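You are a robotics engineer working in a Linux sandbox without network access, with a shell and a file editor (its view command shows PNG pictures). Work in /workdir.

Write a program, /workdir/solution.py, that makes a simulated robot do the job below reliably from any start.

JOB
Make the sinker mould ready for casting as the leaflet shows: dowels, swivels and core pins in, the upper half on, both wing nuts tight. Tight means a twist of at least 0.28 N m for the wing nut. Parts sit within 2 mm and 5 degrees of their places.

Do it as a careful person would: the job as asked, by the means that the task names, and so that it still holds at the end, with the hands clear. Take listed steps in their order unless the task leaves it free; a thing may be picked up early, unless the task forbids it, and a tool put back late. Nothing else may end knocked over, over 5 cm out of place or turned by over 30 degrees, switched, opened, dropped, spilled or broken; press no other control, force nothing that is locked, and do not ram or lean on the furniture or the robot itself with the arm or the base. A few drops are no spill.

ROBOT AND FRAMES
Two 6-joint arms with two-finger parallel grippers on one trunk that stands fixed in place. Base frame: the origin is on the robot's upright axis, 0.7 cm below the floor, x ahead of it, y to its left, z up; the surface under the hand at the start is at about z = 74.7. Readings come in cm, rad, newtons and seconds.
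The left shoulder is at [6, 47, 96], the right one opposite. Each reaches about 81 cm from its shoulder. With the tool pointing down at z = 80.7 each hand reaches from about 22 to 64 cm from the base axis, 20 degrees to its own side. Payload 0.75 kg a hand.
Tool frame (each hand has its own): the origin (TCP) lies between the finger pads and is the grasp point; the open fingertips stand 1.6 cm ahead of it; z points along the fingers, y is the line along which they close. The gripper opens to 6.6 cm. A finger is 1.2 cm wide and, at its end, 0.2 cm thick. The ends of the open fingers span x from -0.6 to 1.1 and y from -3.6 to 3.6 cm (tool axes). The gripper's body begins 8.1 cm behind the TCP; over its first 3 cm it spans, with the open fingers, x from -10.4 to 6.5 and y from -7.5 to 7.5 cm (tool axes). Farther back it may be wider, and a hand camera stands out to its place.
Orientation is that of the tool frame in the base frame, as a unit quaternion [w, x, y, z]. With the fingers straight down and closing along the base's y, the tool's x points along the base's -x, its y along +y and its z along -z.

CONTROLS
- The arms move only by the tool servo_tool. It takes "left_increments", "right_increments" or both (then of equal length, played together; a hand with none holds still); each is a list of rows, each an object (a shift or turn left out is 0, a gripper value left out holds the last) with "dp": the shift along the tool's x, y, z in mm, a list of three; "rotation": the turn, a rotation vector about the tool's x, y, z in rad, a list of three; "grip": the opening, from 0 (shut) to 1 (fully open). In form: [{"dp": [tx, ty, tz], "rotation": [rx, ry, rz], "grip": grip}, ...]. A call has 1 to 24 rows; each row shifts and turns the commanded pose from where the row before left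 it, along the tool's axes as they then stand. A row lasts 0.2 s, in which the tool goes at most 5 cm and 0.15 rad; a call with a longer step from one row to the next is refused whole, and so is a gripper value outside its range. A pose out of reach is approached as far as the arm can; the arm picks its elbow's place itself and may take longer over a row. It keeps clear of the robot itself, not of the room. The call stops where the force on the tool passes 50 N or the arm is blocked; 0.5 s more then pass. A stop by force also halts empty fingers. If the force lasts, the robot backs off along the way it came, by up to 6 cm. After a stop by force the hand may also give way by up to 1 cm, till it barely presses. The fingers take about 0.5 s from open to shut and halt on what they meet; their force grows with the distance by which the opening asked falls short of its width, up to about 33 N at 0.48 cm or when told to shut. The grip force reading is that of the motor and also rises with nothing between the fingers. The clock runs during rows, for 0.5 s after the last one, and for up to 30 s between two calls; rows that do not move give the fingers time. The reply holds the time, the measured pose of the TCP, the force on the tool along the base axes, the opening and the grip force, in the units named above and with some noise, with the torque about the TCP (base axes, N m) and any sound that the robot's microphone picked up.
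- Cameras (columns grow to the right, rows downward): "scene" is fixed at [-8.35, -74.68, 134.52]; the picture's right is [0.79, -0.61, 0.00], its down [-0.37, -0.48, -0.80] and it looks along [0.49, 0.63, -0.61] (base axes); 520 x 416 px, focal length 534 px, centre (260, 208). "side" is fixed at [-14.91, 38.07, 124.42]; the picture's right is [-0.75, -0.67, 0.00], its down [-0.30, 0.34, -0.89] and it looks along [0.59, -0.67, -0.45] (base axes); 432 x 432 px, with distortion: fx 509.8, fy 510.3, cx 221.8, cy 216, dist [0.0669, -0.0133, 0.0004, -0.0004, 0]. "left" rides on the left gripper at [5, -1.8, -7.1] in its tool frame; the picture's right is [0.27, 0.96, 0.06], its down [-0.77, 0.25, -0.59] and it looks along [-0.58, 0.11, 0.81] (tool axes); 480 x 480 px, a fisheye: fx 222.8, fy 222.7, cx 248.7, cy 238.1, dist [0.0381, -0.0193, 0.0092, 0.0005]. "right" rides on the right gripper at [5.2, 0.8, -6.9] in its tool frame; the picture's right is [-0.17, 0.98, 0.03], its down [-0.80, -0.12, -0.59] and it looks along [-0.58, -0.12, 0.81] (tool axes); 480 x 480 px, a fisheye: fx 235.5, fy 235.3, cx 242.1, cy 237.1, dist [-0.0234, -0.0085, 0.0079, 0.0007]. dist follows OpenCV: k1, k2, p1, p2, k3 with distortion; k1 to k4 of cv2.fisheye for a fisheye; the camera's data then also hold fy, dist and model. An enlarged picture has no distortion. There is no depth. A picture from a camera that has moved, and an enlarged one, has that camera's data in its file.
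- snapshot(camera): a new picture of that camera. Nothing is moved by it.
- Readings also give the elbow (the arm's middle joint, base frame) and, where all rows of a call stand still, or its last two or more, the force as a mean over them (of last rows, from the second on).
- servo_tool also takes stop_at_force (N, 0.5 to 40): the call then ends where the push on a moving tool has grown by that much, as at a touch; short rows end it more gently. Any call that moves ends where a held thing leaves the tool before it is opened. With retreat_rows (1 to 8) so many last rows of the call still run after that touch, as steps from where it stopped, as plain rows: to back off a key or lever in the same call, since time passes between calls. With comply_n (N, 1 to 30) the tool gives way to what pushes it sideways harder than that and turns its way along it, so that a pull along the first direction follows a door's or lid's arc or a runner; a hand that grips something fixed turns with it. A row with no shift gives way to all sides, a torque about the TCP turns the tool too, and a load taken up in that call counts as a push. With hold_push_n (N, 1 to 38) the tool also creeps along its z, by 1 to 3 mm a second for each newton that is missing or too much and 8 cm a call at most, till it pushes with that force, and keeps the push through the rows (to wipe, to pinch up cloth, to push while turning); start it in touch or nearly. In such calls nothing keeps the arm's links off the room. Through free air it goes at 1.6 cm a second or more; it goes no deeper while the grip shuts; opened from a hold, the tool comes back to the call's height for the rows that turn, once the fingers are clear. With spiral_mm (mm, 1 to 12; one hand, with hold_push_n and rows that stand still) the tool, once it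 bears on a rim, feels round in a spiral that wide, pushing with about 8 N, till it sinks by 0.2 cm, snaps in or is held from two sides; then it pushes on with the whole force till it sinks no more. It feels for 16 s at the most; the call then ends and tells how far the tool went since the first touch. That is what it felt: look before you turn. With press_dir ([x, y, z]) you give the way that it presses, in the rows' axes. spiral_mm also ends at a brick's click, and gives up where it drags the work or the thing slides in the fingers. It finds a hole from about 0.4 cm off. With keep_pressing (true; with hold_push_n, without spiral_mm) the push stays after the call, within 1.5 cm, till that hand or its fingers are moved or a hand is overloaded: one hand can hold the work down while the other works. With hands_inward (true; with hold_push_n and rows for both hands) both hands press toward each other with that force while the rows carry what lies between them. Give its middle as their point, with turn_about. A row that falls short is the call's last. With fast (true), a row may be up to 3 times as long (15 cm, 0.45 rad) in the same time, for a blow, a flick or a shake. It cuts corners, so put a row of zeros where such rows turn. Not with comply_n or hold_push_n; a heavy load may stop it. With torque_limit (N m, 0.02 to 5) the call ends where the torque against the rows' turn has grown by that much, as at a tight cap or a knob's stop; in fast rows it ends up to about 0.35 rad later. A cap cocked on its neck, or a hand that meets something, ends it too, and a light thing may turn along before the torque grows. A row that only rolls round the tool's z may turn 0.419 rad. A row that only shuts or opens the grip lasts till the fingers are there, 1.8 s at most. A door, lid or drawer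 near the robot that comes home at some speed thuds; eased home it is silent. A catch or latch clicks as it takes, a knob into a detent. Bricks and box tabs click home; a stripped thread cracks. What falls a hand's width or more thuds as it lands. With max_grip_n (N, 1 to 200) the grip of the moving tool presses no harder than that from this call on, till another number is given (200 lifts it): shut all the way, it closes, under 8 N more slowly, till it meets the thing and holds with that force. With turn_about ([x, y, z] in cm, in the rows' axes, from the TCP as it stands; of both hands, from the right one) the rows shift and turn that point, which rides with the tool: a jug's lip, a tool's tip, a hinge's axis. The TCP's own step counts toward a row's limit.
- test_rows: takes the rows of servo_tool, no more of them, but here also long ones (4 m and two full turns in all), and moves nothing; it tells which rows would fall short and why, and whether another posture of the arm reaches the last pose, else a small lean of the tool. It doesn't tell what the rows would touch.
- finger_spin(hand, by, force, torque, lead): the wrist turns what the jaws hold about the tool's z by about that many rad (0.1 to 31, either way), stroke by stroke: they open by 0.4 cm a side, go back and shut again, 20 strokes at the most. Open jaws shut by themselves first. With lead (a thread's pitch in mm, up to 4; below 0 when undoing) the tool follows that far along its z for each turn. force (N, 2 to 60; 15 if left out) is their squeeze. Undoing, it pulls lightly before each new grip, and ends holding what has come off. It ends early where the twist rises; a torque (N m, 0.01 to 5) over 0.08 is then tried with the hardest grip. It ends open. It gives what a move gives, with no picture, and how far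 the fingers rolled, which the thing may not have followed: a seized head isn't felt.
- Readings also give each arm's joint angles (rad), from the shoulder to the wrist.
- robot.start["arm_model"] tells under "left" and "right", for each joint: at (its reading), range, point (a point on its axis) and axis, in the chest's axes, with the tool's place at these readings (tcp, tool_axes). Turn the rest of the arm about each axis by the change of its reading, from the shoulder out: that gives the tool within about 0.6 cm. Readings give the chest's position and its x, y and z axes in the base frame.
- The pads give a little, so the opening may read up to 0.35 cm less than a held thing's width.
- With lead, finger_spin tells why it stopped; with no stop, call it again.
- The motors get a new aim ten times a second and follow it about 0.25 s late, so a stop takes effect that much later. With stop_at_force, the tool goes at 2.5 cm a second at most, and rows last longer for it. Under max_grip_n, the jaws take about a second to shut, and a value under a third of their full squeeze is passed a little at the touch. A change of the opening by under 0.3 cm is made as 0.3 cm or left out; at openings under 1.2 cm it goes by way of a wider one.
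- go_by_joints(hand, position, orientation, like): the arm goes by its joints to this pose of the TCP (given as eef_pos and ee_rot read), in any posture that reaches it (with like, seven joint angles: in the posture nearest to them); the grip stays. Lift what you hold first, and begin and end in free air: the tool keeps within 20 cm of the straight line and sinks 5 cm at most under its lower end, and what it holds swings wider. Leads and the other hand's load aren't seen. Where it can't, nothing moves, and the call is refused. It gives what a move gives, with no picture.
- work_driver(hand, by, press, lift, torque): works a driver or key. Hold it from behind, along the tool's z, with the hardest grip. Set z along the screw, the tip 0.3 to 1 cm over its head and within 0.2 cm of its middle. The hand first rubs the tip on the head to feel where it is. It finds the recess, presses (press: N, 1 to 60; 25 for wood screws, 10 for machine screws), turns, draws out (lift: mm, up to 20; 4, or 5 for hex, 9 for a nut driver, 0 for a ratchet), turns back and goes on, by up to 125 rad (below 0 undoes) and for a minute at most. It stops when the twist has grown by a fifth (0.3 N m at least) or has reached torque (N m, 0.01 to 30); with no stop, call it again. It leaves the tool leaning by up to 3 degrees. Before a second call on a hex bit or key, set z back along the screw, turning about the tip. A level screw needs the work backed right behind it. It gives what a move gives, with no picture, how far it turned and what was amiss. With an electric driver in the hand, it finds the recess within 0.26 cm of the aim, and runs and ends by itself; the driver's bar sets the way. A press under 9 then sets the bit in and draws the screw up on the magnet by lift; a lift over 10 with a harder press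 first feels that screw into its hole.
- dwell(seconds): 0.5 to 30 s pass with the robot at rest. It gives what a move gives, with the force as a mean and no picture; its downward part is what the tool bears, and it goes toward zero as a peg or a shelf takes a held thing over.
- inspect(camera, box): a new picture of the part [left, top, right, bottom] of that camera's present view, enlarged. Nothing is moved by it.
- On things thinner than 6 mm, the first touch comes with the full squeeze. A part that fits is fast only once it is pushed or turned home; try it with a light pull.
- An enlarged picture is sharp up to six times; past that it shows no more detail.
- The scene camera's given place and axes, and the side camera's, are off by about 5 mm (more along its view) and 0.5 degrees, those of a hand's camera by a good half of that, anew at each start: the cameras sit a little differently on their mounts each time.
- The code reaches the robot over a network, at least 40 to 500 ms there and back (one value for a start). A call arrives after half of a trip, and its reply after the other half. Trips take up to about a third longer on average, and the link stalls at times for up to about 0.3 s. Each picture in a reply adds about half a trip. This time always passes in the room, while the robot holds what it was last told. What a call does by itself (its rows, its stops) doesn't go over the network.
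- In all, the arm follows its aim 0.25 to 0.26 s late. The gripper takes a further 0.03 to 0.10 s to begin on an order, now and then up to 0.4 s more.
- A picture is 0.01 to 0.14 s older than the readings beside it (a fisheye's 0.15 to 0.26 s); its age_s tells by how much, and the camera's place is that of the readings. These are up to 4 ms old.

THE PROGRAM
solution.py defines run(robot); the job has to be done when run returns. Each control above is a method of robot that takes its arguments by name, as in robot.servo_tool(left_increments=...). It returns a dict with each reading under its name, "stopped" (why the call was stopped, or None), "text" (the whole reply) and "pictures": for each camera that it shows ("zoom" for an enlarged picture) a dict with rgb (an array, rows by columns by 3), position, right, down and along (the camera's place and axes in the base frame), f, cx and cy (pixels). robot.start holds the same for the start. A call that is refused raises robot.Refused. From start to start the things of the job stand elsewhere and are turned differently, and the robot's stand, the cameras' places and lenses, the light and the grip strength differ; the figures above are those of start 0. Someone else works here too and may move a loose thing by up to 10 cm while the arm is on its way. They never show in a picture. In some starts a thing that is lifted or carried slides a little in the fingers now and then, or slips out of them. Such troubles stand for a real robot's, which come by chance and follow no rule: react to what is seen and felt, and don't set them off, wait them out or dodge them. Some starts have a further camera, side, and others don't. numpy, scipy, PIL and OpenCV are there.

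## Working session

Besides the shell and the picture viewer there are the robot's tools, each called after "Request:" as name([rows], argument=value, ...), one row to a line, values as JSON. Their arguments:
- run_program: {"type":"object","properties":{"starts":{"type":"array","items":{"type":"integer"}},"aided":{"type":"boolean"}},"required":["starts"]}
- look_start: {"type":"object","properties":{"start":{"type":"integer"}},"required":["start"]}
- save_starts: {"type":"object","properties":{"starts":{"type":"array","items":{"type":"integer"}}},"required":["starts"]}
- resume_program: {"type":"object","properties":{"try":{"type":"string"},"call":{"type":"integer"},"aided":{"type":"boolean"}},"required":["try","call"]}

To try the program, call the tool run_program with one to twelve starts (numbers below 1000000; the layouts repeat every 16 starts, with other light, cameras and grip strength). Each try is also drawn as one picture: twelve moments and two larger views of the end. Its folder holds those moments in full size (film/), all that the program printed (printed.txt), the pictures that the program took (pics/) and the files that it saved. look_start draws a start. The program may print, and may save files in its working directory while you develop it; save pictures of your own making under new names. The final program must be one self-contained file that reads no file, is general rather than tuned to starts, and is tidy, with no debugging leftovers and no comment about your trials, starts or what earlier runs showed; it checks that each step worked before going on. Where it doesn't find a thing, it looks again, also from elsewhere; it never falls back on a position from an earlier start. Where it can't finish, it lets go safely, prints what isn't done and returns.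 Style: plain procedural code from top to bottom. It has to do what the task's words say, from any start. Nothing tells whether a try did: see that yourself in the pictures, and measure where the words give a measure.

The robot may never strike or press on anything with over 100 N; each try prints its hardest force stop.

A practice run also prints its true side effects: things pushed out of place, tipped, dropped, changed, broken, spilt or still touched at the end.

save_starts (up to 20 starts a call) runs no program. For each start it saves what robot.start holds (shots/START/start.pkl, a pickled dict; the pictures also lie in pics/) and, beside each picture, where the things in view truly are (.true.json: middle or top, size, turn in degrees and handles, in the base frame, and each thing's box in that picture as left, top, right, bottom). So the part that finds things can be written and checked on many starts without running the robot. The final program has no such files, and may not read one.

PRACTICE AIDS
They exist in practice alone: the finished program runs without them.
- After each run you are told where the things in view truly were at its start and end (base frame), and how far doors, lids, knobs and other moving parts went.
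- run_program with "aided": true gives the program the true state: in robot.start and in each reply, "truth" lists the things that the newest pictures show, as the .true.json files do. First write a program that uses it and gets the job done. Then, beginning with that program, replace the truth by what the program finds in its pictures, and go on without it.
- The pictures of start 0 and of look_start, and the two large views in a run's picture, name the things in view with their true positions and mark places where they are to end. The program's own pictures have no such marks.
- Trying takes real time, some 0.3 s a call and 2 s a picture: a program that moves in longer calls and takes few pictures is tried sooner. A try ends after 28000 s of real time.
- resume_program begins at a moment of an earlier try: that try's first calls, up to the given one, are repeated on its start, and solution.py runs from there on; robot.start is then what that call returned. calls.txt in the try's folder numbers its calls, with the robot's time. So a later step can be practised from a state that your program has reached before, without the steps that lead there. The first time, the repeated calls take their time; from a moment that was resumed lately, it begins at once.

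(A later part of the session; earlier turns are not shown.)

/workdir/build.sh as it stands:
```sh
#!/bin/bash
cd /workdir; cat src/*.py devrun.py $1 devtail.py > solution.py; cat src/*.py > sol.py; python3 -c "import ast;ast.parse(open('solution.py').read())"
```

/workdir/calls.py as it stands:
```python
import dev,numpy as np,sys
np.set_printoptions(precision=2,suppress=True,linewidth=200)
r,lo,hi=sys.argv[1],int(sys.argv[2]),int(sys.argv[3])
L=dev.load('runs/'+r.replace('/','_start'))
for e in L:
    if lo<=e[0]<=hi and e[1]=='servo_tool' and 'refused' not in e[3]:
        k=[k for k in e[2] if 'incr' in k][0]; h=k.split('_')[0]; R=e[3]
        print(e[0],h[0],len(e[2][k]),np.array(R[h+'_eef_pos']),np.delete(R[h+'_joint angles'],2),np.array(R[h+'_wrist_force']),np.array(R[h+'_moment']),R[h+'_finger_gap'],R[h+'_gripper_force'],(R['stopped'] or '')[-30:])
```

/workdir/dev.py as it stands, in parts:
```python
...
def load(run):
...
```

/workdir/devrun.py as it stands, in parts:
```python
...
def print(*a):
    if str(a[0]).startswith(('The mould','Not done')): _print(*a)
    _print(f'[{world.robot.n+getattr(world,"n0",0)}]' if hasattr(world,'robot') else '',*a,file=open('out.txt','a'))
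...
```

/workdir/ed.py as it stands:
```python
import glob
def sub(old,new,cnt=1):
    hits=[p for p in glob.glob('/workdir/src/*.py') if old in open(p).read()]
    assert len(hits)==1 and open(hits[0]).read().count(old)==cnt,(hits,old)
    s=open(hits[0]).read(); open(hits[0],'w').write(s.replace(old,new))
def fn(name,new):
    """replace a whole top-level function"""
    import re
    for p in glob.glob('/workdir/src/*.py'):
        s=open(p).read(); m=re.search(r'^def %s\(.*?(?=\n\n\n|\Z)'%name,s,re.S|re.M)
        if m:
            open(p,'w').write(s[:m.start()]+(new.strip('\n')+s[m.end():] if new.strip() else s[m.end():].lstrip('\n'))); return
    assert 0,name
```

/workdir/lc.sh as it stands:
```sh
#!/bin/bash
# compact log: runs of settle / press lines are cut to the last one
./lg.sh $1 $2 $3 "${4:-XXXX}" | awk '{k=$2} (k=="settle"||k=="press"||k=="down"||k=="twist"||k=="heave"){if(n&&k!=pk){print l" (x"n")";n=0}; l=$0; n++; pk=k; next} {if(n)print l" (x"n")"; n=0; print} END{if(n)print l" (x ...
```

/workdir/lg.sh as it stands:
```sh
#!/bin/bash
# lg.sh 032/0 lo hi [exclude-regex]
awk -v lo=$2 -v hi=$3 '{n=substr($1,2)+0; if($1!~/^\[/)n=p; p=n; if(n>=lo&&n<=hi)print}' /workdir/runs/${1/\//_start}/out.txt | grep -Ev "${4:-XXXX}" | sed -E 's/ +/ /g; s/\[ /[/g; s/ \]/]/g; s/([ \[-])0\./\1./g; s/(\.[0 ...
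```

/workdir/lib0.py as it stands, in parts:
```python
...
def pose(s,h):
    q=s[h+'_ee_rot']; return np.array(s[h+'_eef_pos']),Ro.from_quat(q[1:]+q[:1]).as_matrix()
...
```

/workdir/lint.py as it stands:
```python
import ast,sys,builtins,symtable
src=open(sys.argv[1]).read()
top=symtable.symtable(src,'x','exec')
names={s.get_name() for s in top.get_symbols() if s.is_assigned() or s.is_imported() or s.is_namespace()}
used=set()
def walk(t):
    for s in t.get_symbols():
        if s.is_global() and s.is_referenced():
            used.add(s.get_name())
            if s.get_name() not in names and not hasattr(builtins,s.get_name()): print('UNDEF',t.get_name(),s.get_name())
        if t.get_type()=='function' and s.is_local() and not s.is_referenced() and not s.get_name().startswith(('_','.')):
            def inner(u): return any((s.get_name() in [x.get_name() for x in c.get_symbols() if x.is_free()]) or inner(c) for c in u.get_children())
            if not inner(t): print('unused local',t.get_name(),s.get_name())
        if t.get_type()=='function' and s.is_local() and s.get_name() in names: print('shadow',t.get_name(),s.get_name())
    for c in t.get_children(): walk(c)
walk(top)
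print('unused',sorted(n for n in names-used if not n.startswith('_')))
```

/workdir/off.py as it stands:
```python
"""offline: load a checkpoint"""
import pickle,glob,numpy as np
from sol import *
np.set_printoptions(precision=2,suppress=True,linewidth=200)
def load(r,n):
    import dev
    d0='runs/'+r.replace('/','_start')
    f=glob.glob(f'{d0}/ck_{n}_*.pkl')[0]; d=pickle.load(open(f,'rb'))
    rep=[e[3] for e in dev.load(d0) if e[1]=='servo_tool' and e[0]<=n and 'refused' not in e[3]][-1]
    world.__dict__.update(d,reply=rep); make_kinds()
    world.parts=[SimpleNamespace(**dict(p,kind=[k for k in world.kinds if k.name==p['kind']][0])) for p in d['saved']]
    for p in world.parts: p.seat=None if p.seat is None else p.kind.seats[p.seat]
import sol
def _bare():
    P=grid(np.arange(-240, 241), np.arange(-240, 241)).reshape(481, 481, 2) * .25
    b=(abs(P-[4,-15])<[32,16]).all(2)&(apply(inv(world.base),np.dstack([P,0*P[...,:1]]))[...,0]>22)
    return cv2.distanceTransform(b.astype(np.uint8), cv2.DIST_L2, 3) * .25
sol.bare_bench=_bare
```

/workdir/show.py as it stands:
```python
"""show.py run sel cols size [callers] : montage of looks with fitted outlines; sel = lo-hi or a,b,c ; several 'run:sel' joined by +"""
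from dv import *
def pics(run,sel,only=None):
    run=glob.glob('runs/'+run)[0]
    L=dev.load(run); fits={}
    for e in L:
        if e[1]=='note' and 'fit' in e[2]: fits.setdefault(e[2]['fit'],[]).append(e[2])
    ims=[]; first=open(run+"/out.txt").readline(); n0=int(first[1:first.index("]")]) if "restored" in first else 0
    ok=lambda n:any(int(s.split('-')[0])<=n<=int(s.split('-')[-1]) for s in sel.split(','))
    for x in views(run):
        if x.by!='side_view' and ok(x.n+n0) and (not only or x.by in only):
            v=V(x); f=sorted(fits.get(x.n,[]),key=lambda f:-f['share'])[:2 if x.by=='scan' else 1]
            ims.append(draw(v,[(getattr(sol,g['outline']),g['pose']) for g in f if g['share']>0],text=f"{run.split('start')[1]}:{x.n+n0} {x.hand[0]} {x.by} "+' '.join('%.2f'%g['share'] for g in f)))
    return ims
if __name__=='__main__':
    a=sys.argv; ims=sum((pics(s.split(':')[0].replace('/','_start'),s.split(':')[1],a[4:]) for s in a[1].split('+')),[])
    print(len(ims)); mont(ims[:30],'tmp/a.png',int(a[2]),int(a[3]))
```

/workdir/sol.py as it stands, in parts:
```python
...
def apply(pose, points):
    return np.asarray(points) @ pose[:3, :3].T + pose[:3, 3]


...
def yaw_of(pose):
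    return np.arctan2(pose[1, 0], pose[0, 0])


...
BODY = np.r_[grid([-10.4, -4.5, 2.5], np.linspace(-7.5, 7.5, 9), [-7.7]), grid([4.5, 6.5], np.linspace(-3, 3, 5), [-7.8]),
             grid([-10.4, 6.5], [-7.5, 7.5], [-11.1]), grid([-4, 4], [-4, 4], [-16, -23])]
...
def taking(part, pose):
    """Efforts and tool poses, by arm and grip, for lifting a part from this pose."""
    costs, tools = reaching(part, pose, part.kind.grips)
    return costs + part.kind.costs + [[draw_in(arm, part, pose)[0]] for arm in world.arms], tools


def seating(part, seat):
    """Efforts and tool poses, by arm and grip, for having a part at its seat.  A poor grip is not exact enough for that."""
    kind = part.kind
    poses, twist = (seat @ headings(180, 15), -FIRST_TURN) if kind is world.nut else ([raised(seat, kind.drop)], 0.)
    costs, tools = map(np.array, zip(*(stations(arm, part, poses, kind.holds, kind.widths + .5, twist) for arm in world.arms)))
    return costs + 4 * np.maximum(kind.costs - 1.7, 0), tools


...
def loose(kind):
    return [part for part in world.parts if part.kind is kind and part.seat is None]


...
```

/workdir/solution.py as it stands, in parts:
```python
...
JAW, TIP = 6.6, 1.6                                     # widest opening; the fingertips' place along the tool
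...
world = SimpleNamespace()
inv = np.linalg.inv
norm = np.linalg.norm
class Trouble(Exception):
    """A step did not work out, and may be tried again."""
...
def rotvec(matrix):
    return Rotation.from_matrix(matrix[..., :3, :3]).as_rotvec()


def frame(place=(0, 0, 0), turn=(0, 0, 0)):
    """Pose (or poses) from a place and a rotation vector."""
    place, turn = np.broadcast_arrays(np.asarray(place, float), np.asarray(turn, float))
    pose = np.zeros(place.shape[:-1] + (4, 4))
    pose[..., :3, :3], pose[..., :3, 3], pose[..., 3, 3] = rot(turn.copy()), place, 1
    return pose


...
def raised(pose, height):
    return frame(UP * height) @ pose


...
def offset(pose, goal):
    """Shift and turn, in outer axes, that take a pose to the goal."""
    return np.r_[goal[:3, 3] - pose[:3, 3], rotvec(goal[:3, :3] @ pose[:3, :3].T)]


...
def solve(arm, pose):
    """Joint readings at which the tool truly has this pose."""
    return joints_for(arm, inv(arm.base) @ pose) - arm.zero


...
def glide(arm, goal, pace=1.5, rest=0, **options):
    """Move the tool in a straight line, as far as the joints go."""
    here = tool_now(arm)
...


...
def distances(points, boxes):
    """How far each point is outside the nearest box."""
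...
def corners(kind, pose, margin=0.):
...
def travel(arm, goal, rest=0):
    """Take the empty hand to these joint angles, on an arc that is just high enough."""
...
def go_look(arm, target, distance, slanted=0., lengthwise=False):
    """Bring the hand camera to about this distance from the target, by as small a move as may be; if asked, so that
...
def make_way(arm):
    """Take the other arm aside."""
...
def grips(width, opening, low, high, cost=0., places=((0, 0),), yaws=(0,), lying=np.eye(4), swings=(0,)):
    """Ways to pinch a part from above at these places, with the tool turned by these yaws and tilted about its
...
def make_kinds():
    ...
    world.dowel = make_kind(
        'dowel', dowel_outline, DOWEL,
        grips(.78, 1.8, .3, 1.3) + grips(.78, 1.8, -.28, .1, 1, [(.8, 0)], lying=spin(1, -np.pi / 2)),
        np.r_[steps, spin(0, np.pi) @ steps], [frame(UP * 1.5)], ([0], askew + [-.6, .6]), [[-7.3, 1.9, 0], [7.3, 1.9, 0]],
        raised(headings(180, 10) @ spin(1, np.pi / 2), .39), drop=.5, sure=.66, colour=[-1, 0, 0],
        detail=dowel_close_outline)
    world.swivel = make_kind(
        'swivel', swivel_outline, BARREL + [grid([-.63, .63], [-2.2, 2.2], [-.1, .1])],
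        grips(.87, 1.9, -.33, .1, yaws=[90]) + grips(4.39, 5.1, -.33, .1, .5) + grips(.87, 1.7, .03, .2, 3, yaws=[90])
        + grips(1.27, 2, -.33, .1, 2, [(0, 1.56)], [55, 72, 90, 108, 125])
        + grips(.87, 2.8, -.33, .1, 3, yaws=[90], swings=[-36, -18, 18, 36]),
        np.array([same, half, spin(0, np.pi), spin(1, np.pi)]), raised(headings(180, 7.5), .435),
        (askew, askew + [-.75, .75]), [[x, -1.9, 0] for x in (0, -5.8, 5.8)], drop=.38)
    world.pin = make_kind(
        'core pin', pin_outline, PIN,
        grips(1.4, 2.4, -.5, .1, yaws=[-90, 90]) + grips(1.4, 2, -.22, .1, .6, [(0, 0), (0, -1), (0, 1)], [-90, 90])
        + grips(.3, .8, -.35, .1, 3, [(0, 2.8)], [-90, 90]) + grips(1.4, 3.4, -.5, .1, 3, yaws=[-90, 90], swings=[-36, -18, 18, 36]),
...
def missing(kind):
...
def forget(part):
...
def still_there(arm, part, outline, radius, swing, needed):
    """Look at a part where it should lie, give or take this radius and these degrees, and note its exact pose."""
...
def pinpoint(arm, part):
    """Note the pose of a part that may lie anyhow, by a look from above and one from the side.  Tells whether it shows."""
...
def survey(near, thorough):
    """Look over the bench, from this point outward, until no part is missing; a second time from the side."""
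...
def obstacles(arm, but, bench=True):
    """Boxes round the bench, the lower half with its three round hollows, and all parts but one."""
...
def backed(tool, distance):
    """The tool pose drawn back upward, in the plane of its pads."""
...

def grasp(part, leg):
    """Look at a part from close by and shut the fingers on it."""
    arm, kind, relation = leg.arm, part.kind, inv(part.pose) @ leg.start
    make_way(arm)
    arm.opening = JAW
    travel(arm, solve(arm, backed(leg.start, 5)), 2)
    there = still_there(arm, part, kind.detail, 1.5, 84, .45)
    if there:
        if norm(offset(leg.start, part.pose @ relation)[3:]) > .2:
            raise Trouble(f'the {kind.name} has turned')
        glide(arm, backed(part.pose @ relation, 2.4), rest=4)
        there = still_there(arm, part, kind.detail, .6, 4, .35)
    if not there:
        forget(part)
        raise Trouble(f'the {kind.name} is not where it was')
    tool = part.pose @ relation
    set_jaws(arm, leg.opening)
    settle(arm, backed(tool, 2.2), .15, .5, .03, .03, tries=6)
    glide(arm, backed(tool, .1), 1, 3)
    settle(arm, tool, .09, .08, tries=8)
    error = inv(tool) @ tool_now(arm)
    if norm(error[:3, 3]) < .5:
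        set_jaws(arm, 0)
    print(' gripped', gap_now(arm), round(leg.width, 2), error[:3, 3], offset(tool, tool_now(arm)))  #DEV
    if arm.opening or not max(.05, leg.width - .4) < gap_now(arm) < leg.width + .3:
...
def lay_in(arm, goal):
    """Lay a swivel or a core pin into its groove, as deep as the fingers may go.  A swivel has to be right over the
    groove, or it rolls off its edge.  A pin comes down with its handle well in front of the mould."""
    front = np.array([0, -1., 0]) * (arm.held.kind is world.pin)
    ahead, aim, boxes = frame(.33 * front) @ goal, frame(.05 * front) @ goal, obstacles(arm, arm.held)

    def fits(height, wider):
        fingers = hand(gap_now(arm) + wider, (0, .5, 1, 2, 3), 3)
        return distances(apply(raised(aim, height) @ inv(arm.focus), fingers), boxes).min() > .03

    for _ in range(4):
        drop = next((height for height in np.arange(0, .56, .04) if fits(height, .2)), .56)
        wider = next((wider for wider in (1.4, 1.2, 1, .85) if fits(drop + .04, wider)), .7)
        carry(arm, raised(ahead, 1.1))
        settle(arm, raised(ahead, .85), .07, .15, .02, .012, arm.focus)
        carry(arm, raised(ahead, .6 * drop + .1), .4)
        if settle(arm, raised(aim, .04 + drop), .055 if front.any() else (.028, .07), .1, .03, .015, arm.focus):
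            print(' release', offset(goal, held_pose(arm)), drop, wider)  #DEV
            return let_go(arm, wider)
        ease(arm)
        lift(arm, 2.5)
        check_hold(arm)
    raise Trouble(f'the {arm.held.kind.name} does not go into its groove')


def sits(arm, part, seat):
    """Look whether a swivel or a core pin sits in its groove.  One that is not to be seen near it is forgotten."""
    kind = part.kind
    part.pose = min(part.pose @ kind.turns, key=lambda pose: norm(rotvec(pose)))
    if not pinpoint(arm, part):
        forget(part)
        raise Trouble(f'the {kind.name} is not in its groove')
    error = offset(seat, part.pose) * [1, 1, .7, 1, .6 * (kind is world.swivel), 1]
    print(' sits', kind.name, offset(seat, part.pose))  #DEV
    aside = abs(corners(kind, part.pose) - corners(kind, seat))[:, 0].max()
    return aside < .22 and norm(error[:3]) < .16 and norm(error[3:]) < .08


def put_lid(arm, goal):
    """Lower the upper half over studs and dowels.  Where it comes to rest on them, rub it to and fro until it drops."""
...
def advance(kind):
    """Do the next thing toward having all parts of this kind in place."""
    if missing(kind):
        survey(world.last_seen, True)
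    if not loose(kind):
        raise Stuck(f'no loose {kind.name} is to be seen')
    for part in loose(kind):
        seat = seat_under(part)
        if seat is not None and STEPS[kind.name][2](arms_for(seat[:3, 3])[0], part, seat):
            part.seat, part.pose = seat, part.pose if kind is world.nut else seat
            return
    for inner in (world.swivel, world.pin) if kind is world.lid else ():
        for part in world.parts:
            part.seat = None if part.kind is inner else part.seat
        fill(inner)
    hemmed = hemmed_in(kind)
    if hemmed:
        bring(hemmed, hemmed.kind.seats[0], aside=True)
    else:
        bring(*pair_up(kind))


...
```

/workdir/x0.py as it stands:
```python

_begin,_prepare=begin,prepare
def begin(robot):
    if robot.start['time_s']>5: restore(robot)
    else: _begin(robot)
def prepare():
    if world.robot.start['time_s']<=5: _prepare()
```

View /workdir/runs/044_start44/film.png

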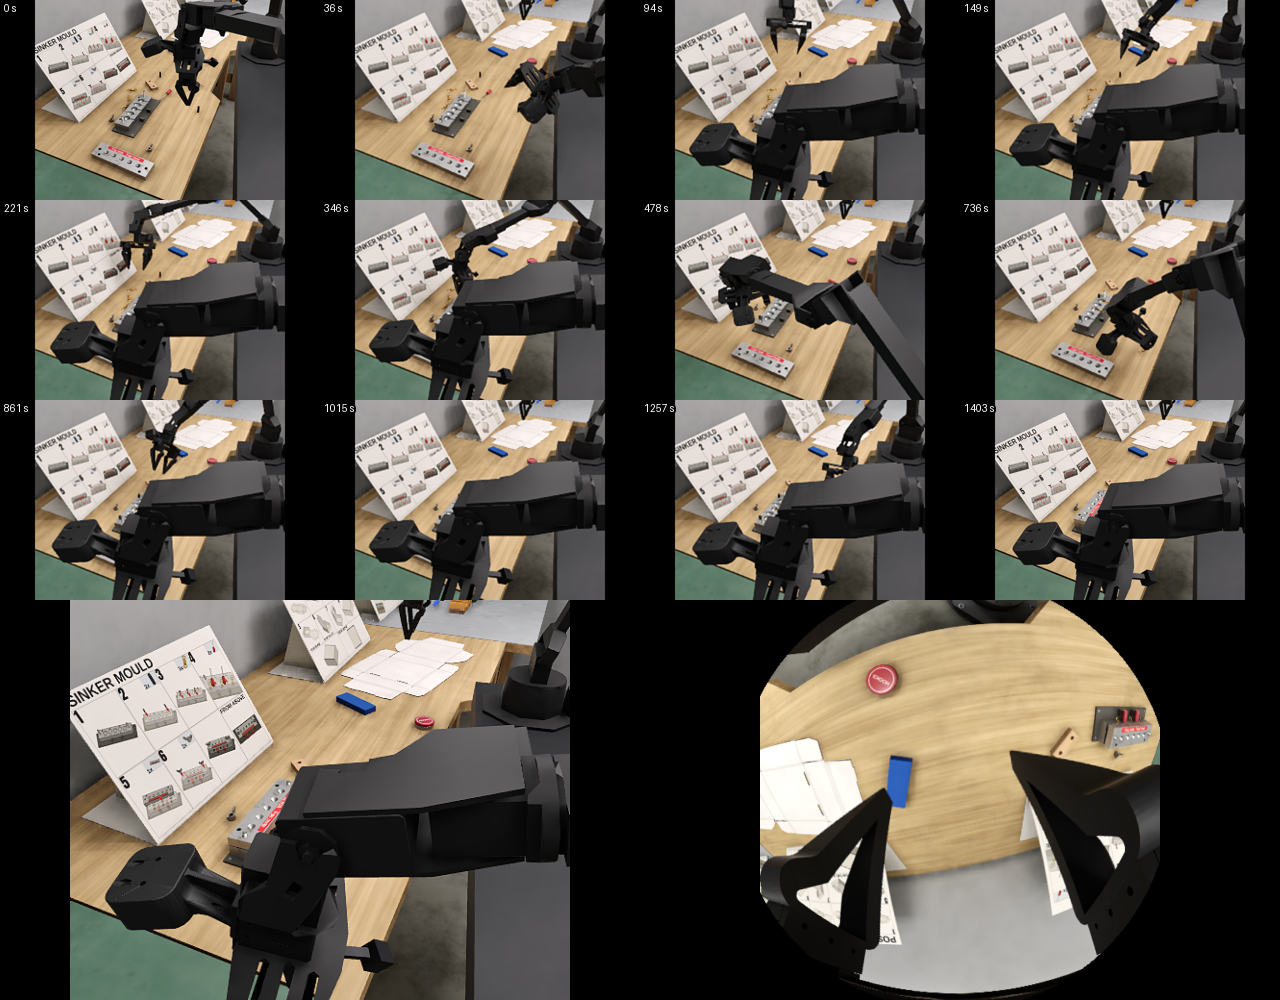

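```bash
cd /workdir && ./lc.sh 044/44 456 470 "convey|settle|mould" | cut -c1-150 | head -8; ./lg.sh 044/44 543 610 2>/dev/null | grep -v "convey\|settle" | cut -c1-150 | awk 'NR<28 || NR%3==0' | head -50; grep " lid " runs/044_start44/out.txt | head -2; python3 show.py 044/44:456-465,555-612 6 230 still_there check_hold closed
```

```text
[456] PLAN wing nut left 6.23 relay .34 [.65 1.17 .84 .54 .35 -.72] [.82 .96 1.29 1.01 1.05 -2.09] [2. -22.4]
[459] seen wing nut [-6.761 6.136 -2.736] [. . . . . -1.466] .0
[459] TROUBLE the wing nut is not where it was
[467] pinpoint swivel [-5.714 -1.858 -.011] [.038 .026 -.011 -.002 -.004 -.007] .74 13 (T [53.2 2.3 76.1] 80.0 0)
[467] sits swivel [.038 .026 -.011 -.002 -.004 -.007]
[543] mould [-.056 .077 -.026 -.003 -.001 .001] .84
[543] pinpoint core pin [2.888 -4.283 .004] [.012 .07 .004 .028 -.044 -.012] .87 5 ('T', [51.9, -6.2, 76.1], -100.0, 0)
[543] sits core pin [.012 .07 .004 .028 -.044 -.012]
[543] PLAN upper half right .85 final 5.55 [1.01 .7 1.67 .37 .39 2.36] [.67 1.08 .79 .29 .96 2.22] [.5 .]
[546] seen upper half [1.082 -21.879 -2.747] [-.024 -.001 -.01 -.002 .001 .003] 1.0
[548] seen upper half [1.085 -21.871 -2.752] [.003 .008 -.004 -. . -.] 1.0
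[552] gripped 5.54 5.55 [-.06 .022 .008] [.066 .014 -.036 -.004 -.001 .004]
[553] heave .90 9.81 [-. -.037 -.002 .015 .004 -.009]
[555] held [-.038 -.044 -.022 . -.001 -.002] 1.0 1.0 5.54 w [.044 -.044 .003] ('T', [30.8, -4.4, 84.5], -99.0, 1)
[557] held [.029 -.004 .002 -. .002 .001] .99 .99 5.54 w [-.027 -.004 .01] ('T', [54.2, -3.8, 83.1], -100.0, 0)
[559] held [-.004 .005 .002 -. . .001] .98 .98 5.54 w [.003 .005 -.003] ('T', [53.9, -3.4, 80.9], -100.0, 0)
[562] down [-.136 .005 3.213 .009 -. .005] [-3.2 -2.8 -5.1 -.09 .03 .03]
[563] down [.05 .053 2.687 -.003 . -.004] [. -.6 -5.3 -.08 .04 .08]
[564] down [.071 .019 2.158 -.004 -.001 -.005] [.9 -.2 -4.5 -.11 .05 .06]
[565] down [-.01 .026 1.753 . -.001 .003] [-.6 .3 -4.7 -.07 .03 -.02]
[566] down [-.032 .03 1.253 .001 .004 .] [-.2 -.7 .3 -.54 .07 -.11]
[567] down [-.011 .038 1.183 .001 .003 .] [-6.1 -4.6 1.5 -.49 .03 -.06]
[569] rub [-.022 -.064 -.515 -.006 -.002 .] .667 [8.2, 6.9, -3.8]
[570] held [-.045 -.003 -.057 .001 -.045 .002] .95 .95 5.54 w [.065 -.003 .034] ('T', [54.0, -3.7, 77.7], -100.0, 3)
[571] down [.032 -.017 .757 -.002 .006 -.006] [4.1 2.8 -.2 -.25 .27 .06]
[573] rub [.086 -.06 -.009 -. -.001 -.003] .748 [-3.1, -1.9, 1.6]
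[574] held [-.017 .007 .042 .001 -.001 -.002] .94 .94 5.54 w [-.004 .007 -.045] ('T', [54.0, -3.7, 77.7], -100.0, 0)
[575] down [.011 -.012 .684 -.001 . -.005] [-5.1 -4.9 2.3 -.16 .19 .]
[577] rub [.085 -.08 .01 .002 -.001 -.001] .694 [-.6, -.1, -2.0]
[578] held [.008 .017 -.014 .002 -.001 .001] .94 .94 5.54 w [-.001 .017 .016] ('T', [54.0, -3.7, 77.7], -100.0, 0)
[579] down [.035 -.031 .701 -.002 -.001 -.002] [-5.5 -5.3 2.6 -.17 .18 .02]
[581] rub [.063 -.038 .009 -.002 .001 -.005] .71 [6.5, 4.5, -.5]
[585] rub [.075 -.058 .018 .003 .001 -.002] .726 [-.9, -1.1, -1.6]
[589] rub [.098 -.09 -.01 .001 .003 -.001] .713 [-2.9, -2.8, 1.3]
[593] rub [.042 -.022 -.012 -.005 -.002 -.005] .729 [7.2, 4.6, -.4]
[597] rub [.047 -.111 .004 -.004 -.002 -.001] .686 [3.1, 3.5, -5.3]
[601] rub [.019 -.086 .07 .002 .008 -.] .641 [-1.8, -1.8, 3.9]
[608] lid [.048 -.046 .53 -.065 -.022 -.003] .96
[610] TROUBLE the upper half is not down
[608]  lid [ 0.048 -0.046  0.53  -0.065 -0.022 -0.003] 0.96
[610]  lid [ 0.037 -0.034  0.551 -0.067 -0.023 -0.003] 0.95
16
```

View /workdir/tmp/a.png

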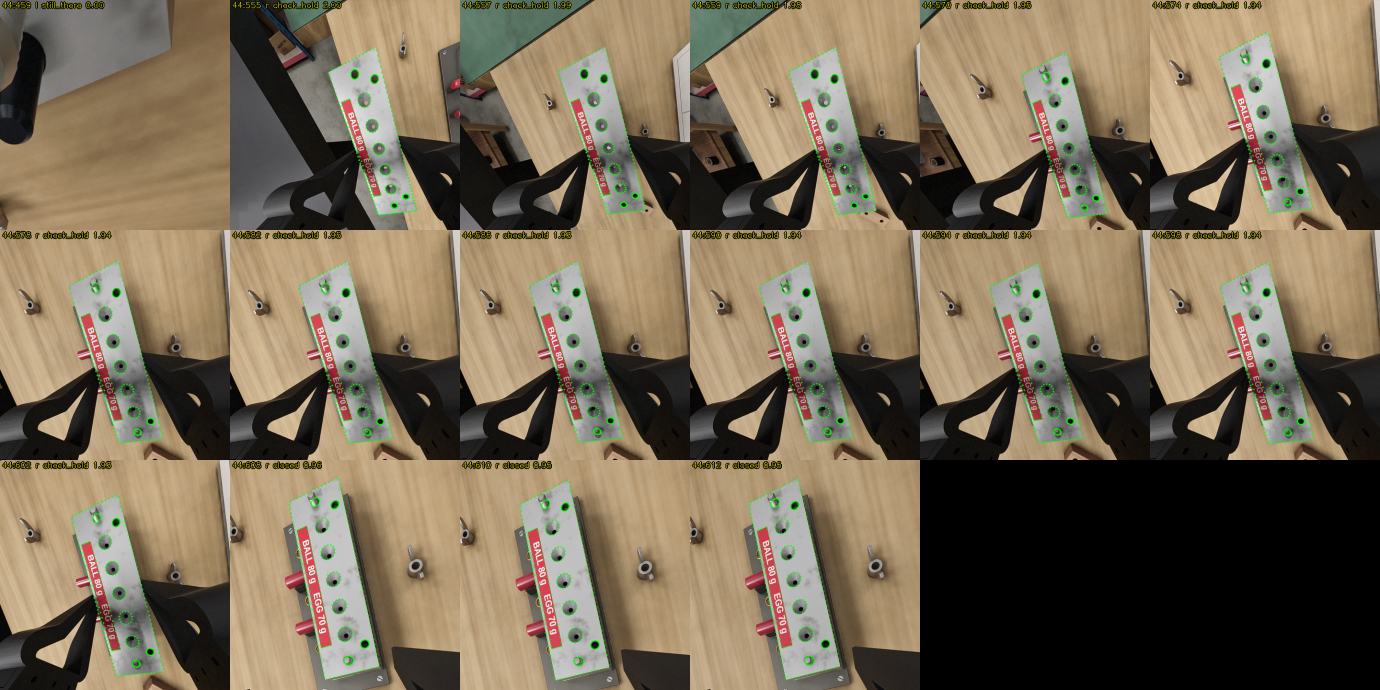

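```bash
cd /workdir && cat > tr.py <<'EOF'
import dev,sys
r,lo,hi=sys.argv[1],int(sys.argv[2]),int(sys.argv[3]); seen=set()
for e in dev.load('runs/'+r.replace('/','_start')):
    t=e[3].get('truth')
    if t and lo<=e[0]<=hi:
        t=t['things'] if isinstance(t,dict) else t; o=[]
        for x in t:
            k=(x['name'].split()[-1][:5],*x['centre'],round(x['yaw']),x.get('tilt'))
            if any(w in x['name'] for w in sys.argv[4:]) and k not in seen: seen.add(k); o.append(' '.join(map(str,k)))
        if o: print(e[0],' | '.join(o))
EOF
python3 tr.py 044/44 520 633 swivel core "dowel pin" upper; python3 calls.py 044/44 565 607 | cut -c1-120 | head -16;  python3 calls.py 044/44 457 461 | cut -c1-140
```

```text
565 r 6 [53.69 -3.61 79.63] [0.67 1.05 0.78 0.28 1.   2.23] [-0.6  0.3 -4.7] [-0.07  0.03 -0.02] 5.54 33.0 
566 r 6 [53.68 -3.59 79.13] [0.67 1.06 0.79 0.29 0.98 2.23] [-0.2 -0.7  0.3] [-0.54  0.07 -0.11] 5.54 32.6 
567 r 6 [53.68 -3.61 79.06] [0.67 1.06 0.79 0.29 0.98 2.23] [-6.1 -4.6  1.5] [-0.49  0.03 -0.06] 5.54 32.9 
568 r 24 [53.62 -3.6  78.62] [0.67 1.07 0.77 0.29 0.99 2.23] [ 3.9  3.  -4.6] [ 0.27 -0.07  0.02] 5.54 32.9 
569 r 2 [53.6  -3.58 78.54] [0.67 1.07 0.78 0.29 0.98 2.23] [ 8.2  6.9 -3.8] [ 0.18 -0.09 -0.02] 5.54 33.1 
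571 r 7 [53.57 -3.67 78.55] [0.65 1.03 0.87 0.35 0.9  2.17] [ 4.1  2.8 -0.2] [-0.25  0.27  0.06] 5.54 33.0 
572 r 24 [53.51 -3.7  78.57] [0.66 1.03 0.87 0.35 0.9  2.17] [-2.3 -2.   0.2] [-0.01  0.    0.01] 5.54 33.1 
573 r 2 [53.52 -3.7  78.55] [0.66 1.03 0.87 0.35 0.91 2.17] [-3.1 -1.9  1.6] [-0.02  0.04  0.02] 5.54 33.2 
575 r 6 [53.57 -3.64 78.53] [0.66 1.04 0.86 0.35 0.91 2.17] [-5.1 -4.9  2.3] [-0.16  0.19  0.  ] 5.54 32.6 
576 r 24 [53.52 -3.69 78.52] [0.65 1.03 0.87 0.35 0.9  2.17] [3.9 4.  0.4] [-0.08  0.12  0.03] 5.54 33.3 
577 r 4 [53.49 -3.7  78.54] [0.66 1.03 0.87 0.35 0.9  2.17] [-0.6 -0.1 -2. ] [ 0.08 -0.02  0.01] 5.54 33.1 
579 r 6 [53.53 -3.66 78.53] [0.66 1.03 0.87 0.35 0.9  2.17] [-5.5 -5.3  2.6] [-0.17  0.18  0.02] 5.54 32.9 
580 r 24 [53.49 -3.71 78.52] [0.65 1.03 0.87 0.35 0.9  2.17] [-2.  -2.3  1.1] [-0.07  0.08  0.02] 5.54 33.1 
581 r 7 [53.52 -3.69 78.54] [0.66 1.03 0.87 0.35 0.9  2.17] [ 6.5  4.5 -0.5] [-0.21  0.28  0.17] 5.54 33.2 
583 r 6 [53.56 -3.68 78.51] [0.65 1.03 0.87 0.36 0.9  2.17] [-5.9 -4.8  1.3] [-0.26  0.22  0.08] 5.54 33.3 
584 r 24 [53.51 -3.71 78.52] [0.65 1.03 0.87 0.35 0.9  2.17] [ 8.2  6.7 -3.1] [-0.13  0.19  0.17] 5.54 33.3 
457 r 8 [ 34.72 -46.77  99.78] [-0.   -0.31  2.11  0.02  1.19 -0.01] [ 2.4 -0.1  1.4] [0.08 0.05 0.01] 6.57 0.1 
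458 l 21 [60.76  0.95 80.65] [ 0.65  1.07  0.87  0.45  0.41 -0.64] [-1.6  1.   1.1] [ 0.05  0.04 -0.09] 6.6 0.1 
460 l 4 [60.65  1.05 80.52] [ 0.65  1.07  0.87  0.44  0.42 -0.63] [-3.2  1.2 -0.1] [-0.04 -0.07  0.05] 6.6 0.0 
461 l 1 [60.65  1.05 80.52] [ 0.65  1.07  0.87  0.44  0.42 -0.63] [-2.1  1.5 -0.2] [-0.11 -0.04  0.03] 6.6 0.1 Traceback (most recent call last):
  File "/workdir/tr.py", line 8, in <module>
    k=(x['name'].split()[-1][:5],*x['centre'],round(x['yaw']),x.get('tilt'))
                                                    ~^^^^^^^
KeyError: 'yaw'
```

```bash
cd /workdir && sed -i "s/round(x\['yaw'\])/round(x.get('yaw',0))/" tr.py; python3 tr.py 044/44 440 633 swivel core "dowel pin" upper; grep -E " top |sits" runs/044_start44/out.txt | cut -c1-110 | tail -16; python3 show.py 044/44:515-543,608 6 230 side closed; python3 -c "
import cv2,glob
f=sorted(glob.glob('runs/044_start44/film/*'));print(f[-3:])"
```

```text
440 half 50.4 19.2 74.2 -13 0 | pin 54.7 -11.1 76.2 -25 3 | pin 57.1 3.2 76.2 142 0 | swive 52.2 -3.3 76.1 -100 0 | swive 51.2 -9.0 76.1 -99 0 | swive 53.2 2.3 76.1 80 0 | pin 52.8 -0.5 76.1 -100 0 | pin 51.9 -6.2 76.1 -100 0
509 half 50.4 19.5 74.6 -13 0
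510 half 49.1 20.4 75.0 -13 1
511 half 47.9 21.3 75.5 -13 1
512 half 46.7 22.2 76.0 -13 1
513 half 43.4 24.3 83.6 -13 1
515 half 32.5 -1.0 77.4 -100 1
517 half 32.4 -0.9 74.6 -100 0
518 half 32.3 -1.1 74.3 -99 0
519 half 32.3 -1.1 74.2 -99 0
553 half 32.5 -1.1 75.1 -99 0
554 half 30.8 -4.4 84.5 -99 1
556 half 54.2 -3.8 83.1 -100 0
558 half 53.9 -3.4 80.9 -100 0
560 half 54.0 -3.6 80.3 -100 0
561 half 54.0 -3.7 80.3 -99 1
562 half 54.1 -3.5 80.2 -99 1
563 half 54.1 -3.7 79.6 -100 0
564 half 54.1 -3.7 79.1 -100 0
565 half 54.1 -3.7 78.7 -99 0
566 half 54.1 -3.7 78.2 -100 2
567 half 54.1 -3.6 78.2 -100 2
568 half 54.0 -3.7 77.7 -100 3 | pin 57.1 3.2 76.2 142 1
571 half 54.0 -3.7 77.7 -100 0 | pin 52.0 -6.2 76.1 -100 0
579 pin 52.0 -6.2 76.1 -100 2
581 pin 52.0 -6.2 76.1 -100 1
592 half 54.0 -3.7 77.7 -100 1 | pin 57.1 3.2 76.2 142 2
596 half 54.0 -3.7 77.6 -100 1
599 half 54.0 -3.6 77.6 -100 2
600 half 54.0 -3.6 77.5 -100 3 | pin 52.0 -6.2 76.1 -100 3
601 half 54.0 -3.7 77.6 -100 2
605 half 54.1 -3.7 77.5 -100 4
[425]  sits core pin [-0.062 -0.011  0.013  0.035  0.027 -0.025]
[430]  sits swivel [ 0.05   0.026 -0.063 -0.002 -0.012 -0.005]
[435]  sits swivel [ 0.016 -0.019 -0.022  0.002  0.006  0.006]
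[440]  sits swivel [ 0.01  -0.049  0.002 -0.001  0.003 -0.007]
[444]  sits core pin [-0.059 -0.011  0.013  0.039  0.006 -0.026]
[448]  sits core pin [ 0.014  0.073  0.013  0.025 -0.057 -0.012]
[467]  sits swivel [ 0.038  0.026 -0.011 -0.002 -0.004 -0.007]
[473]  sits swivel [ 0.014 -0.018 -0.025  0.003  0.005  0.005]
[478]  sits swivel [ 0.009 -0.047 -0.     0.     0.004 -0.008]
[482]  sits core pin [-0.059 -0.011  0.013  0.038 -0.021 -0.025]
[486]  sits core pin [ 0.015  0.072  0.011  0.025 -0.055 -0.011]
[524]  sits swivel [ 0.039  0.024 -0.013 -0.002 -0.007 -0.006]
[530]  sits swivel [ 0.016 -0.018 -0.022  0.002  0.006  0.005]
[535]  sits swivel [ 0.009 -0.049 -0.     0.001  0.003 -0.009]
[539]  sits core pin [-0.066 -0.022 -0.006 -0.025 -0.013 -0.007]
[543]  sits core pin [ 0.012  0.07   0.004  0.028 -0.044 -0.012]
11
['runs/044_start44/film/09_1015s.png', 'runs/044_start44/film/10_1257s.png', 'runs/044_start44/film/11_1403s.png']
```

View /workdir/tmp/a.png

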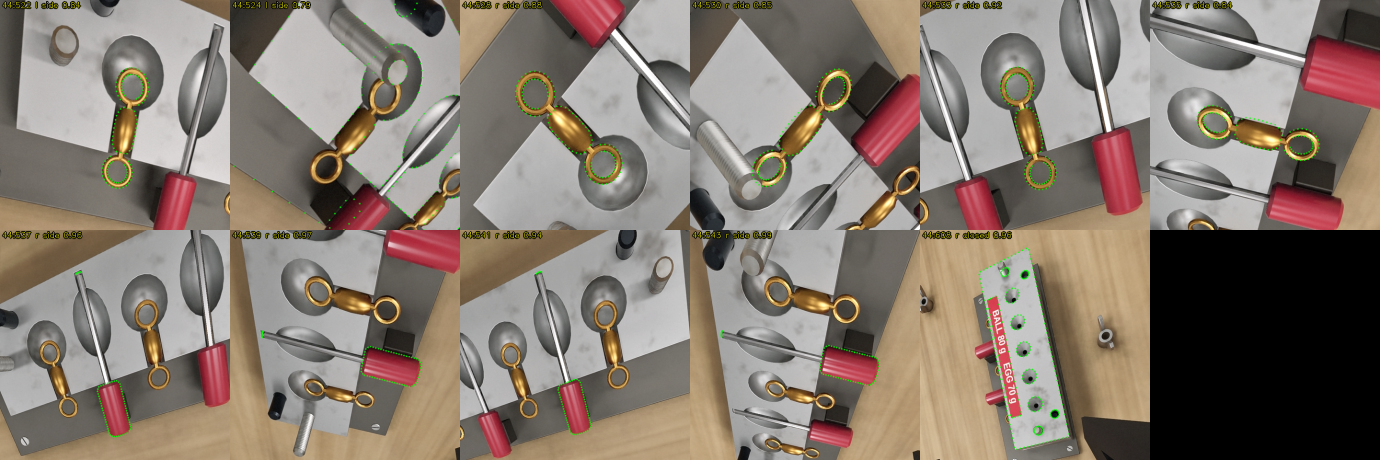

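```bash
cd /workdir && cat > lays.py <<'EOF'
import glob,re,numpy as np,sys
V=lambda l,k=2:np.array(l.split('[')[k].split(']')[0].split(),float)
for kind in ('swivel','core pin'):
  print(kind,'hand,width: release x,y,z > sits x,y,z')
  for d in sorted(glob.glob(f'runs/{sys.argv[1]}_*')):
    T=open(d+'/out.txt').read().split('\n'); o=[]; rel=None
    for i,l in enumerate(T):
        if 'PLAN' in l: w=l.split('[')[1].split(); tag=w[-4][0]+w[-1]
        if ' release ' in l: rel=V(l)
        if ' sits ' in l:
            if kind in l and rel is not None:
                e=V(l); f=lambda v:','.join('%.0f'%(x*100) for x in v[:3])
                o.append(f"{tag} {f(rel)}>{f(e)}"+(' R%.1f'%e[4] if abs(e[4])>.13 and kind=='swivel' else ''))
            rel=None
    print(d.split('start')[1],' | '.join(o))
EOF
python3 lays.py 044
```

```text
swivel hand,width: release x,y,z > sits x,y,z
35 l0.86 3,-1,36>5,-10,-6 | l0.86 2,0,43>1,-2,6 | r0.86 0,-4,48>3,-5,-1
36 r0.88 -1,2,48>0,3,1 | r0.88 -1,3,40>4,0,5 | r0.88 0,1,59>4,8,5
38 r0.9 1,-3,43>0,-7,3 | r0.9 -2,-3,56>-0,-28,2 R-0.8 | r4.54 -0,-5,11>1,-3,-1 | r0.9 1,-5,53>2,-4,0
40 l0.83 -2,-4,58>-1,-8,4 | r0.83 -1,-8,54>-0,-6,-0 | l4.21 -1,-1,3>2,-4,1
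42 l0.8 -2,-0,36>-2,2,-1 | l0.8 -3,-2,36>-3,-6,0 | r0.8 -2,8,41>-2,7,0
43 l0.91 -0,6,40>-6,10,11 | l0.91 3,1,38>2,1,2 | l4.6 3,1,11>1,-1,1
44 r0.86 2,-2,46>2,-2,-1 | r4.35 -2,-4,-1>1,-5,0 | l0.86 2,6,46>4,3,-1
45 r0.84 -1,-7,34>-2,-22,1 R-0.3 | l4.22 -0,1,12>-2,-1,0 | r0.84 0,-4,44>4,-9,3 | r0.84 -2,-1,43>-4,-2,4
46 r0.94 1,-6,57>-1,-7,1 | l0.94 -0,-7,52>2,-8,-0 R-0.8 | l4.73 -1,4,14>2,7,1 | l0.94 0,1,48>-0,-1,-1
47 l0.89 -2,4,42>-1,13,-1 R0.8 | l4.49 2,5,3>-4,1,5 | l0.89 4,-0,36>0,-3,1 | r0.89 -2,2,46>3,15,4
49 l0.85 -0,5,41>-2,10,1 | l0.85 -1,-2,41>-1,3,5 | l4.3 -2,-2,1>-5,-0,-0
53 l0.83 3,3,43>1,1,4 R-0.3 | l4.18 2,2,48>-0,6,4 R-0.4 | l4.18 -0,-4,-3>-3,-5,1 | l0.83 -2,-1,40>-2,-6,9 R0.9 | l4.18 1,-2,6>4,1,-1 | l4.18 1,-0,1>3,-1,-1
core pin hand,width: release x,y,z > sits x,y,z
35 r1.38 -4,-9,12>-7,-12,0 | l1.38 3,-7,8>4,-2,2
36 r1.42 -3,-4,8>-5,-1,-2 | r1.42 -3,-6,4>-2,-6,-1
38 r1.45 1,-6,4>4,-4,2 | r1.45 1,-7,3>-2,-9,-2
40 r1.34 -4,-4,9>-2,0,-0 | r1.34 -2,-2,7>-7,4,1
42 l1.29 2,-9,2>3,-10,-2 | r1.29 2,-6,10>-2,-1,1
43 r1.47 -4,-6,14>-4,0,-4 | l1.47 4,-2,14>6,7,-1
44 r1.39 -0,-0,10>1,7,1 | r1.39 3,-9,13>-6,-1,1
45 r1.35 -3,-3,13>-3,8,2 | l1.35 0,-7,1>0,-9,-2
46 r1.51 5,-6,6>1,-4,-0 | l1.51 -2,-7,9>3,-11,-2
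47 r1.43 1,-8,-3>-7,-10,-1 | l1.43 7,-6,4>6,-6,-1
49 r1.37 0,-10,0>-5,-8,-1 | r1.37 2,-2,6>-6,0,1
53 r1.33 -0,-7,3>-1,-3,-1 | r1.33 -5,-6,4>-6,-4,-1
```

```bash
cd /workdir && cat > e1.py <<'EOF'
from ed import *
sub('''def grasp(part, leg):
    """Look at a part from close by and shut the fingers on it."""
    arm, kind, relation = leg.arm, part.kind, inv(part.pose) @ leg.start
    make_way(arm)
    arm.opening = JAW
    travel(arm, solve(arm, backed(leg.start, 5)), 2)
    there = still_there(arm, part, kind.detail, 1.5, 84, .45)
    if there:
        if norm(offset(leg.start, part.pose @ relation)[3:]) > .2:
            raise Trouble(f'the {kind.name} has turned')
        glide(arm, backed(part.pose @ relation, 2.4), rest=4)
        there = still_there(arm, part, kind.detail, .6, 4, .35)
    if not there:
        forget(part)
        raise Trouble(f'the {kind.name} is not where it was')
    tool = part.pose @ relation
''','''def approach(part, leg):
    """Bring the open hand over a part and look at it twice on the way; where something would hide it from there, look
    from above beforehand.  Gives the tool pose for the grip."""
    arm, kind, relation = leg.arm, part.kind, inv(part.pose) @ leg.start
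    sight = np.linspace(part.pose[:3, 3], (backed(leg.start, 2.4) @ arm.mount)[:3, 3], 30)[4:]
    hidden = distances(sight, obstacles(arm, part, bench=False)).min() < 0 and go_look(arm, part.pose[:3, 3], 20, .2)
    if not hidden:
        make_way(arm)
        arm.opening = JAW
        travel(arm, solve(arm, backed(leg.start, 5)), 2)
    if still_there(arm, part, kind.detail, 1.5, 84, .45):
        if norm(offset(leg.start, part.pose @ relation)[3:]) > .2:
            raise Trouble(f'the {kind.name} has turned')
        if hidden:
            travel(arm, solve(arm, backed(leg.start, 5)))
        glide(arm, backed(part.pose @ relation, 2.4), rest=4)
        if hidden or still_there(arm, part, kind.detail, .6, 4, .35):
            return part.pose @ relation
    forget(part)
    raise Trouble(f'the {kind.name} is not where it was')


def grasp(part, leg):
    """Shut the fingers on a part."""
    arm, kind, tool = leg.arm, part.kind, approach(part, leg)
''')
sub("    if missing(kind):\n        survey(world.last_seen, True)","    survey(world.last_seen, True)")
sub("grips(.87, 1.9, -.33, .1, yaws=[90]) + grips(4.39, 5.1, -.33, .1, .5) +","grips(4.39, 5.1, -.33, .1) + grips(.87, 1.9, -.33, .1, .3, yaws=[90]) +")
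sub("frame(.05 * front) @ goal","frame(.09 * front) @ goal")
sub("raised(aim, .04 + drop), .055 if front.any() else (.028, .07), .1,","raised(aim, .02 + drop), (.06, .045) if front.any() else (.028, .06), .08,")
fn('sits','''
def sits(arm, part, seat):
    """Look whether a swivel or a core pin sits in its groove, a pin with its handle clear of where the upper half comes
    down.  One that is not to be seen near it is forgotten."""
    kind = part.kind
    part.pose = min(part.pose @ kind.turns, key=lambda pose: norm(rotvec(pose)))
    if not pinpoint(arm, part):
        forget(part)
        raise Trouble(f'the {kind.name} is not in its groove')
    error = offset(seat, part.pose) * [1, 1, .6, 1, .6 * (kind is world.swivel), 1]
    print(' sits', kind.name, offset(seat, part.pose))  #DEV
    aside = abs(corners(kind, part.pose) - corners(kind, seat))[:, 0].max()
    return aside < .22 and norm(error[:3]) < .16 and norm(error[3:]) < .08 and (kind is world.swivel or error[1] < .035)
''')
EOF
python3 e1.py; ./build.sh x0.py; python3 lint.py solution.py | grep -v "shadow\|unused local"; grep -E "PLAN upper|seen upper|heave|TROUBLE" runs/044_start35/out.txt | cut -c1-170 | awk '/heave/{h++;next}{if(h)print "heave x"h;h=0;print}' | grep -v "seen" ; ./lc.sh 044/53 470 500 "settle|mould|pinp|sits" | cut -c1-150 | tail -12; grep -E "PLAN wing| nut \[|rub |press" runs/044_start45/out.txt | grep -v seen | awk -F'[][]' '$2>560' | cut -c1-100 | head -24
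```

```text
unused ['rep', 'truth0']
[491] PLAN upper half left 5.23 relay 5.51 [ 0.44  0.67  1.67 -0.32  0.58  0.99] [ 1.01  0.97  1.04  0.29  0.9  -0.78] [ 10.8 -21.6]
heave x1
[555] PLAN upper half left 8.63 relay 5.51 [ 1.01  0.98  1.03  0.29  0.9  -0.78] [ 0.63  0.55  1.92  0.57  0.58 -1.47] [-13.2 -21.6]
heave x8
[616] PLAN upper half left 4.69 relay 5.51 [ 0.44  0.62  2.04  1.38  0.72 -2.38] [ 1.1   1.14  0.85  0.13  0.42 -0.11] [ 20.5 -17.8]
heave x1
[676] PLAN upper half right 2.53 final 5.51 [ 0.41  0.72  1.87  1.1   0.94 -2.38] [ 0.61  1.19  0.71  0.84  0.8  -1.26] [ 1.3 -0. ]
[484] PLAN upper half left .21 final 5.33 [.77 .56 1.9 -.73 .52 -1.66] [.72 .97 .96 .34 .96 2.19] [-.5 .]
[487] seen upper half [-19.207 -4.583 -2.62] [.033 .024 .002 .002 -.006 -.001] 1.0
[489] seen upper half [-19.211 -4.591 -2.617] [-.005 -.008 .003 -. -.002 .] .99
[493] gripped 5.3 5.33 [-.052 .022 -.013] [-.045 -.019 -.029 .005 -.004 .004]
[494] heave 1.79 11.18 [-. -.013 -.005 .001 -.007 .003] (x1)
[495] STOP held thing left the tool
[495] TROUBLE stopped in row 7 (left hand): the held thing left the tool
[497] candidate upper half 1.0
[499] seen upper half [-19.237 -5.153 -2.623] [-.009 .022 .001 -.004 .004 -.] .99
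[566]  nut [-0.04   0.008  2.453] 8 0.84
[573]  nut [-0.004  0.037  2.403] 8 0.89
[580]  nut [-0.036  0.029  2.338] 7 0.89
[588]  nut [-0.035  0.01   2.228] 9 0.9
[596]  nut [-0.023  0.006  2.2  ] 7 0.89
[604]  nut [-0.002 -0.01   2.129] 9 0.87
[611]  nut [-0.021  0.023  2.102] 9 0.87
[619]  nut [-0.036  0.014  2.032] 9 0.89
[627]  nut [-0.007  0.008  1.964] 10 0.73
[635]  nut [-0.036  0.009  1.9  ] 4 0.72
[642]  nut [-0.009  0.007  1.813] 12 0.72
[652] PLAN wing nut left 0.0 final 1.59 [0.75 0.96 1.04 0.07 1.11 1.57] [ 0.83  0.66  1.42  0.07  1.
[662] PLAN wing nut left 0.0 final 1.59 [0.69 0.8  1.37 0.07 0.94 1.5 ] [ 0.83  0.66  1.42  0.07  1.
[688]    press 4 [ 0.082 -0.046  0.083] 2.854 [-0.5, 0.4, 7.2]
[689]    press 7 [ 0.078 -0.055  0.085] 2.839 [0.1, 0.7, 15.2]
[690]    rub [ 0.074 -0.058  0.009 -0.    -0.006 -0.   ] 2.848 [-1.2, 0.0, 2.6]
[695]  nut [-0.04   0.114  2.696] 65 0.82
[701]  nut [-0.089  0.036  2.511] 86 0.92
[707]  nut [-0.056  0.016  2.424] 85 0.94
[714]  nut [-0.074  0.042  2.347] 87 0.95
[720]  nut [-0.065  0.019  2.309] 89 0.98
[726]  nut [-0.069  0.009  2.247] 129 0.93
[733]  nut [-0.055  0.029  2.163] 91 0.97
[741]  nut [-0.057  0.037  2.111] 85 0.94
```

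```bash
cd /workdir && ls runs/044_start35/ck* | tr '\n' ' ' | sed 's/runs.044_start35.ck_//g' | cut -c250-560; python3 - <<'EOF'
from off import *
import glob,re
n=max(k for k in (int(f.split('ck_')[1].split('_')[0]) for f in glob.glob('runs/044_start35/ck*')) if k<555)
load('044/35',n); p=loose(world.lid)[0]; print(p.pose[:3,3],yaw_of(p.pose)); seat=world.lid.seats[0]
S,_=seating(p,seat); print([(i,s.round(1)) for i,s in enumerate(S[1]) if s<6],[(i,s.round(1)) for i,s in enumerate(S[0]) if s<6])
for d in ([0,0,0],[.5,0,0],[-.5,0,0],[0,.5,0],[0,-.5,0]):
    c,t=taking(p,frame(d)@p.pose); i=np.unravel_index((c+S).argmin(),c.shape); print(d,i,c[i],S[i],solve(world.arms[i[0]],t[i]))
i=S[1].argmin(); T=p.pose@world.lid.grips[i]; print(solve(world.arms[1],T),solve(world.arms[1],raised(T,4)),distances(apply(T,BODY),obstacles(world.arms[1],p)).min())
EOF
```

```text
kl 479_cor.pkl 517_swi.pkl 517_upp.pkl 528_swi.pkl 533_swi.pkl 537_cor.pkl 543_cor.pkl 582_swi.pkl 582_upp.pkl 586_swi.pkl 593_swi.pkl 598_cor.pkl 604_cor.pkl 642_swi.pkl 642_upp.pkl 647_swi.pkl 64_cal.pkl 653_swi.pkl 658_cor.pkl 664_cor.pkl 709_upp.pkl 712_win.pkl 740_win.pkl 834_win.pkl 863_win.pkl 
[ 10.87 -21.52  -2.72] 0.0
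[(69, np.float64(1.0)), (100, np.float64(1.0)), (137, np.float64(2.9)), (139, np.float64(2.9)), (166, np.float64(2.7)), (168, np.float64(2.9))] []
[0, 0, 0] (np.int64(0), np.int64(0)) 2.1096945560525544 inf [ 0.9   0.9   1.44  1.41  0.58 -1.91]
[0.5, 0, 0] (np.int64(0), np.int64(0)) 2.1716750412099954 inf [ 0.91  0.9   1.42  1.4   0.58 -1.88]
[-0.5, 0, 0] (np.int64(0), np.int64(0)) 2.047912825624589 inf [ 0.89  0.89  1.46  1.43  0.58 -1.93]
[0, 0.5, 0] (np.int64(0), np.int64(0)) 2.152280528614392 inf [ 0.89  0.9   1.43  1.39  0.59 -1.89]
[0, -0.5, 0] (np.int64(0), np.int64(0)) 2.0675324307296967 inf [ 0.91  0.89  1.46  1.43  0.57 -1.92]
[0.77 0.66 2.06 2.03 0.54 0.58] [0.77 0.54 2.08 1.88 0.5  0.75] -0.9364030926612221
```

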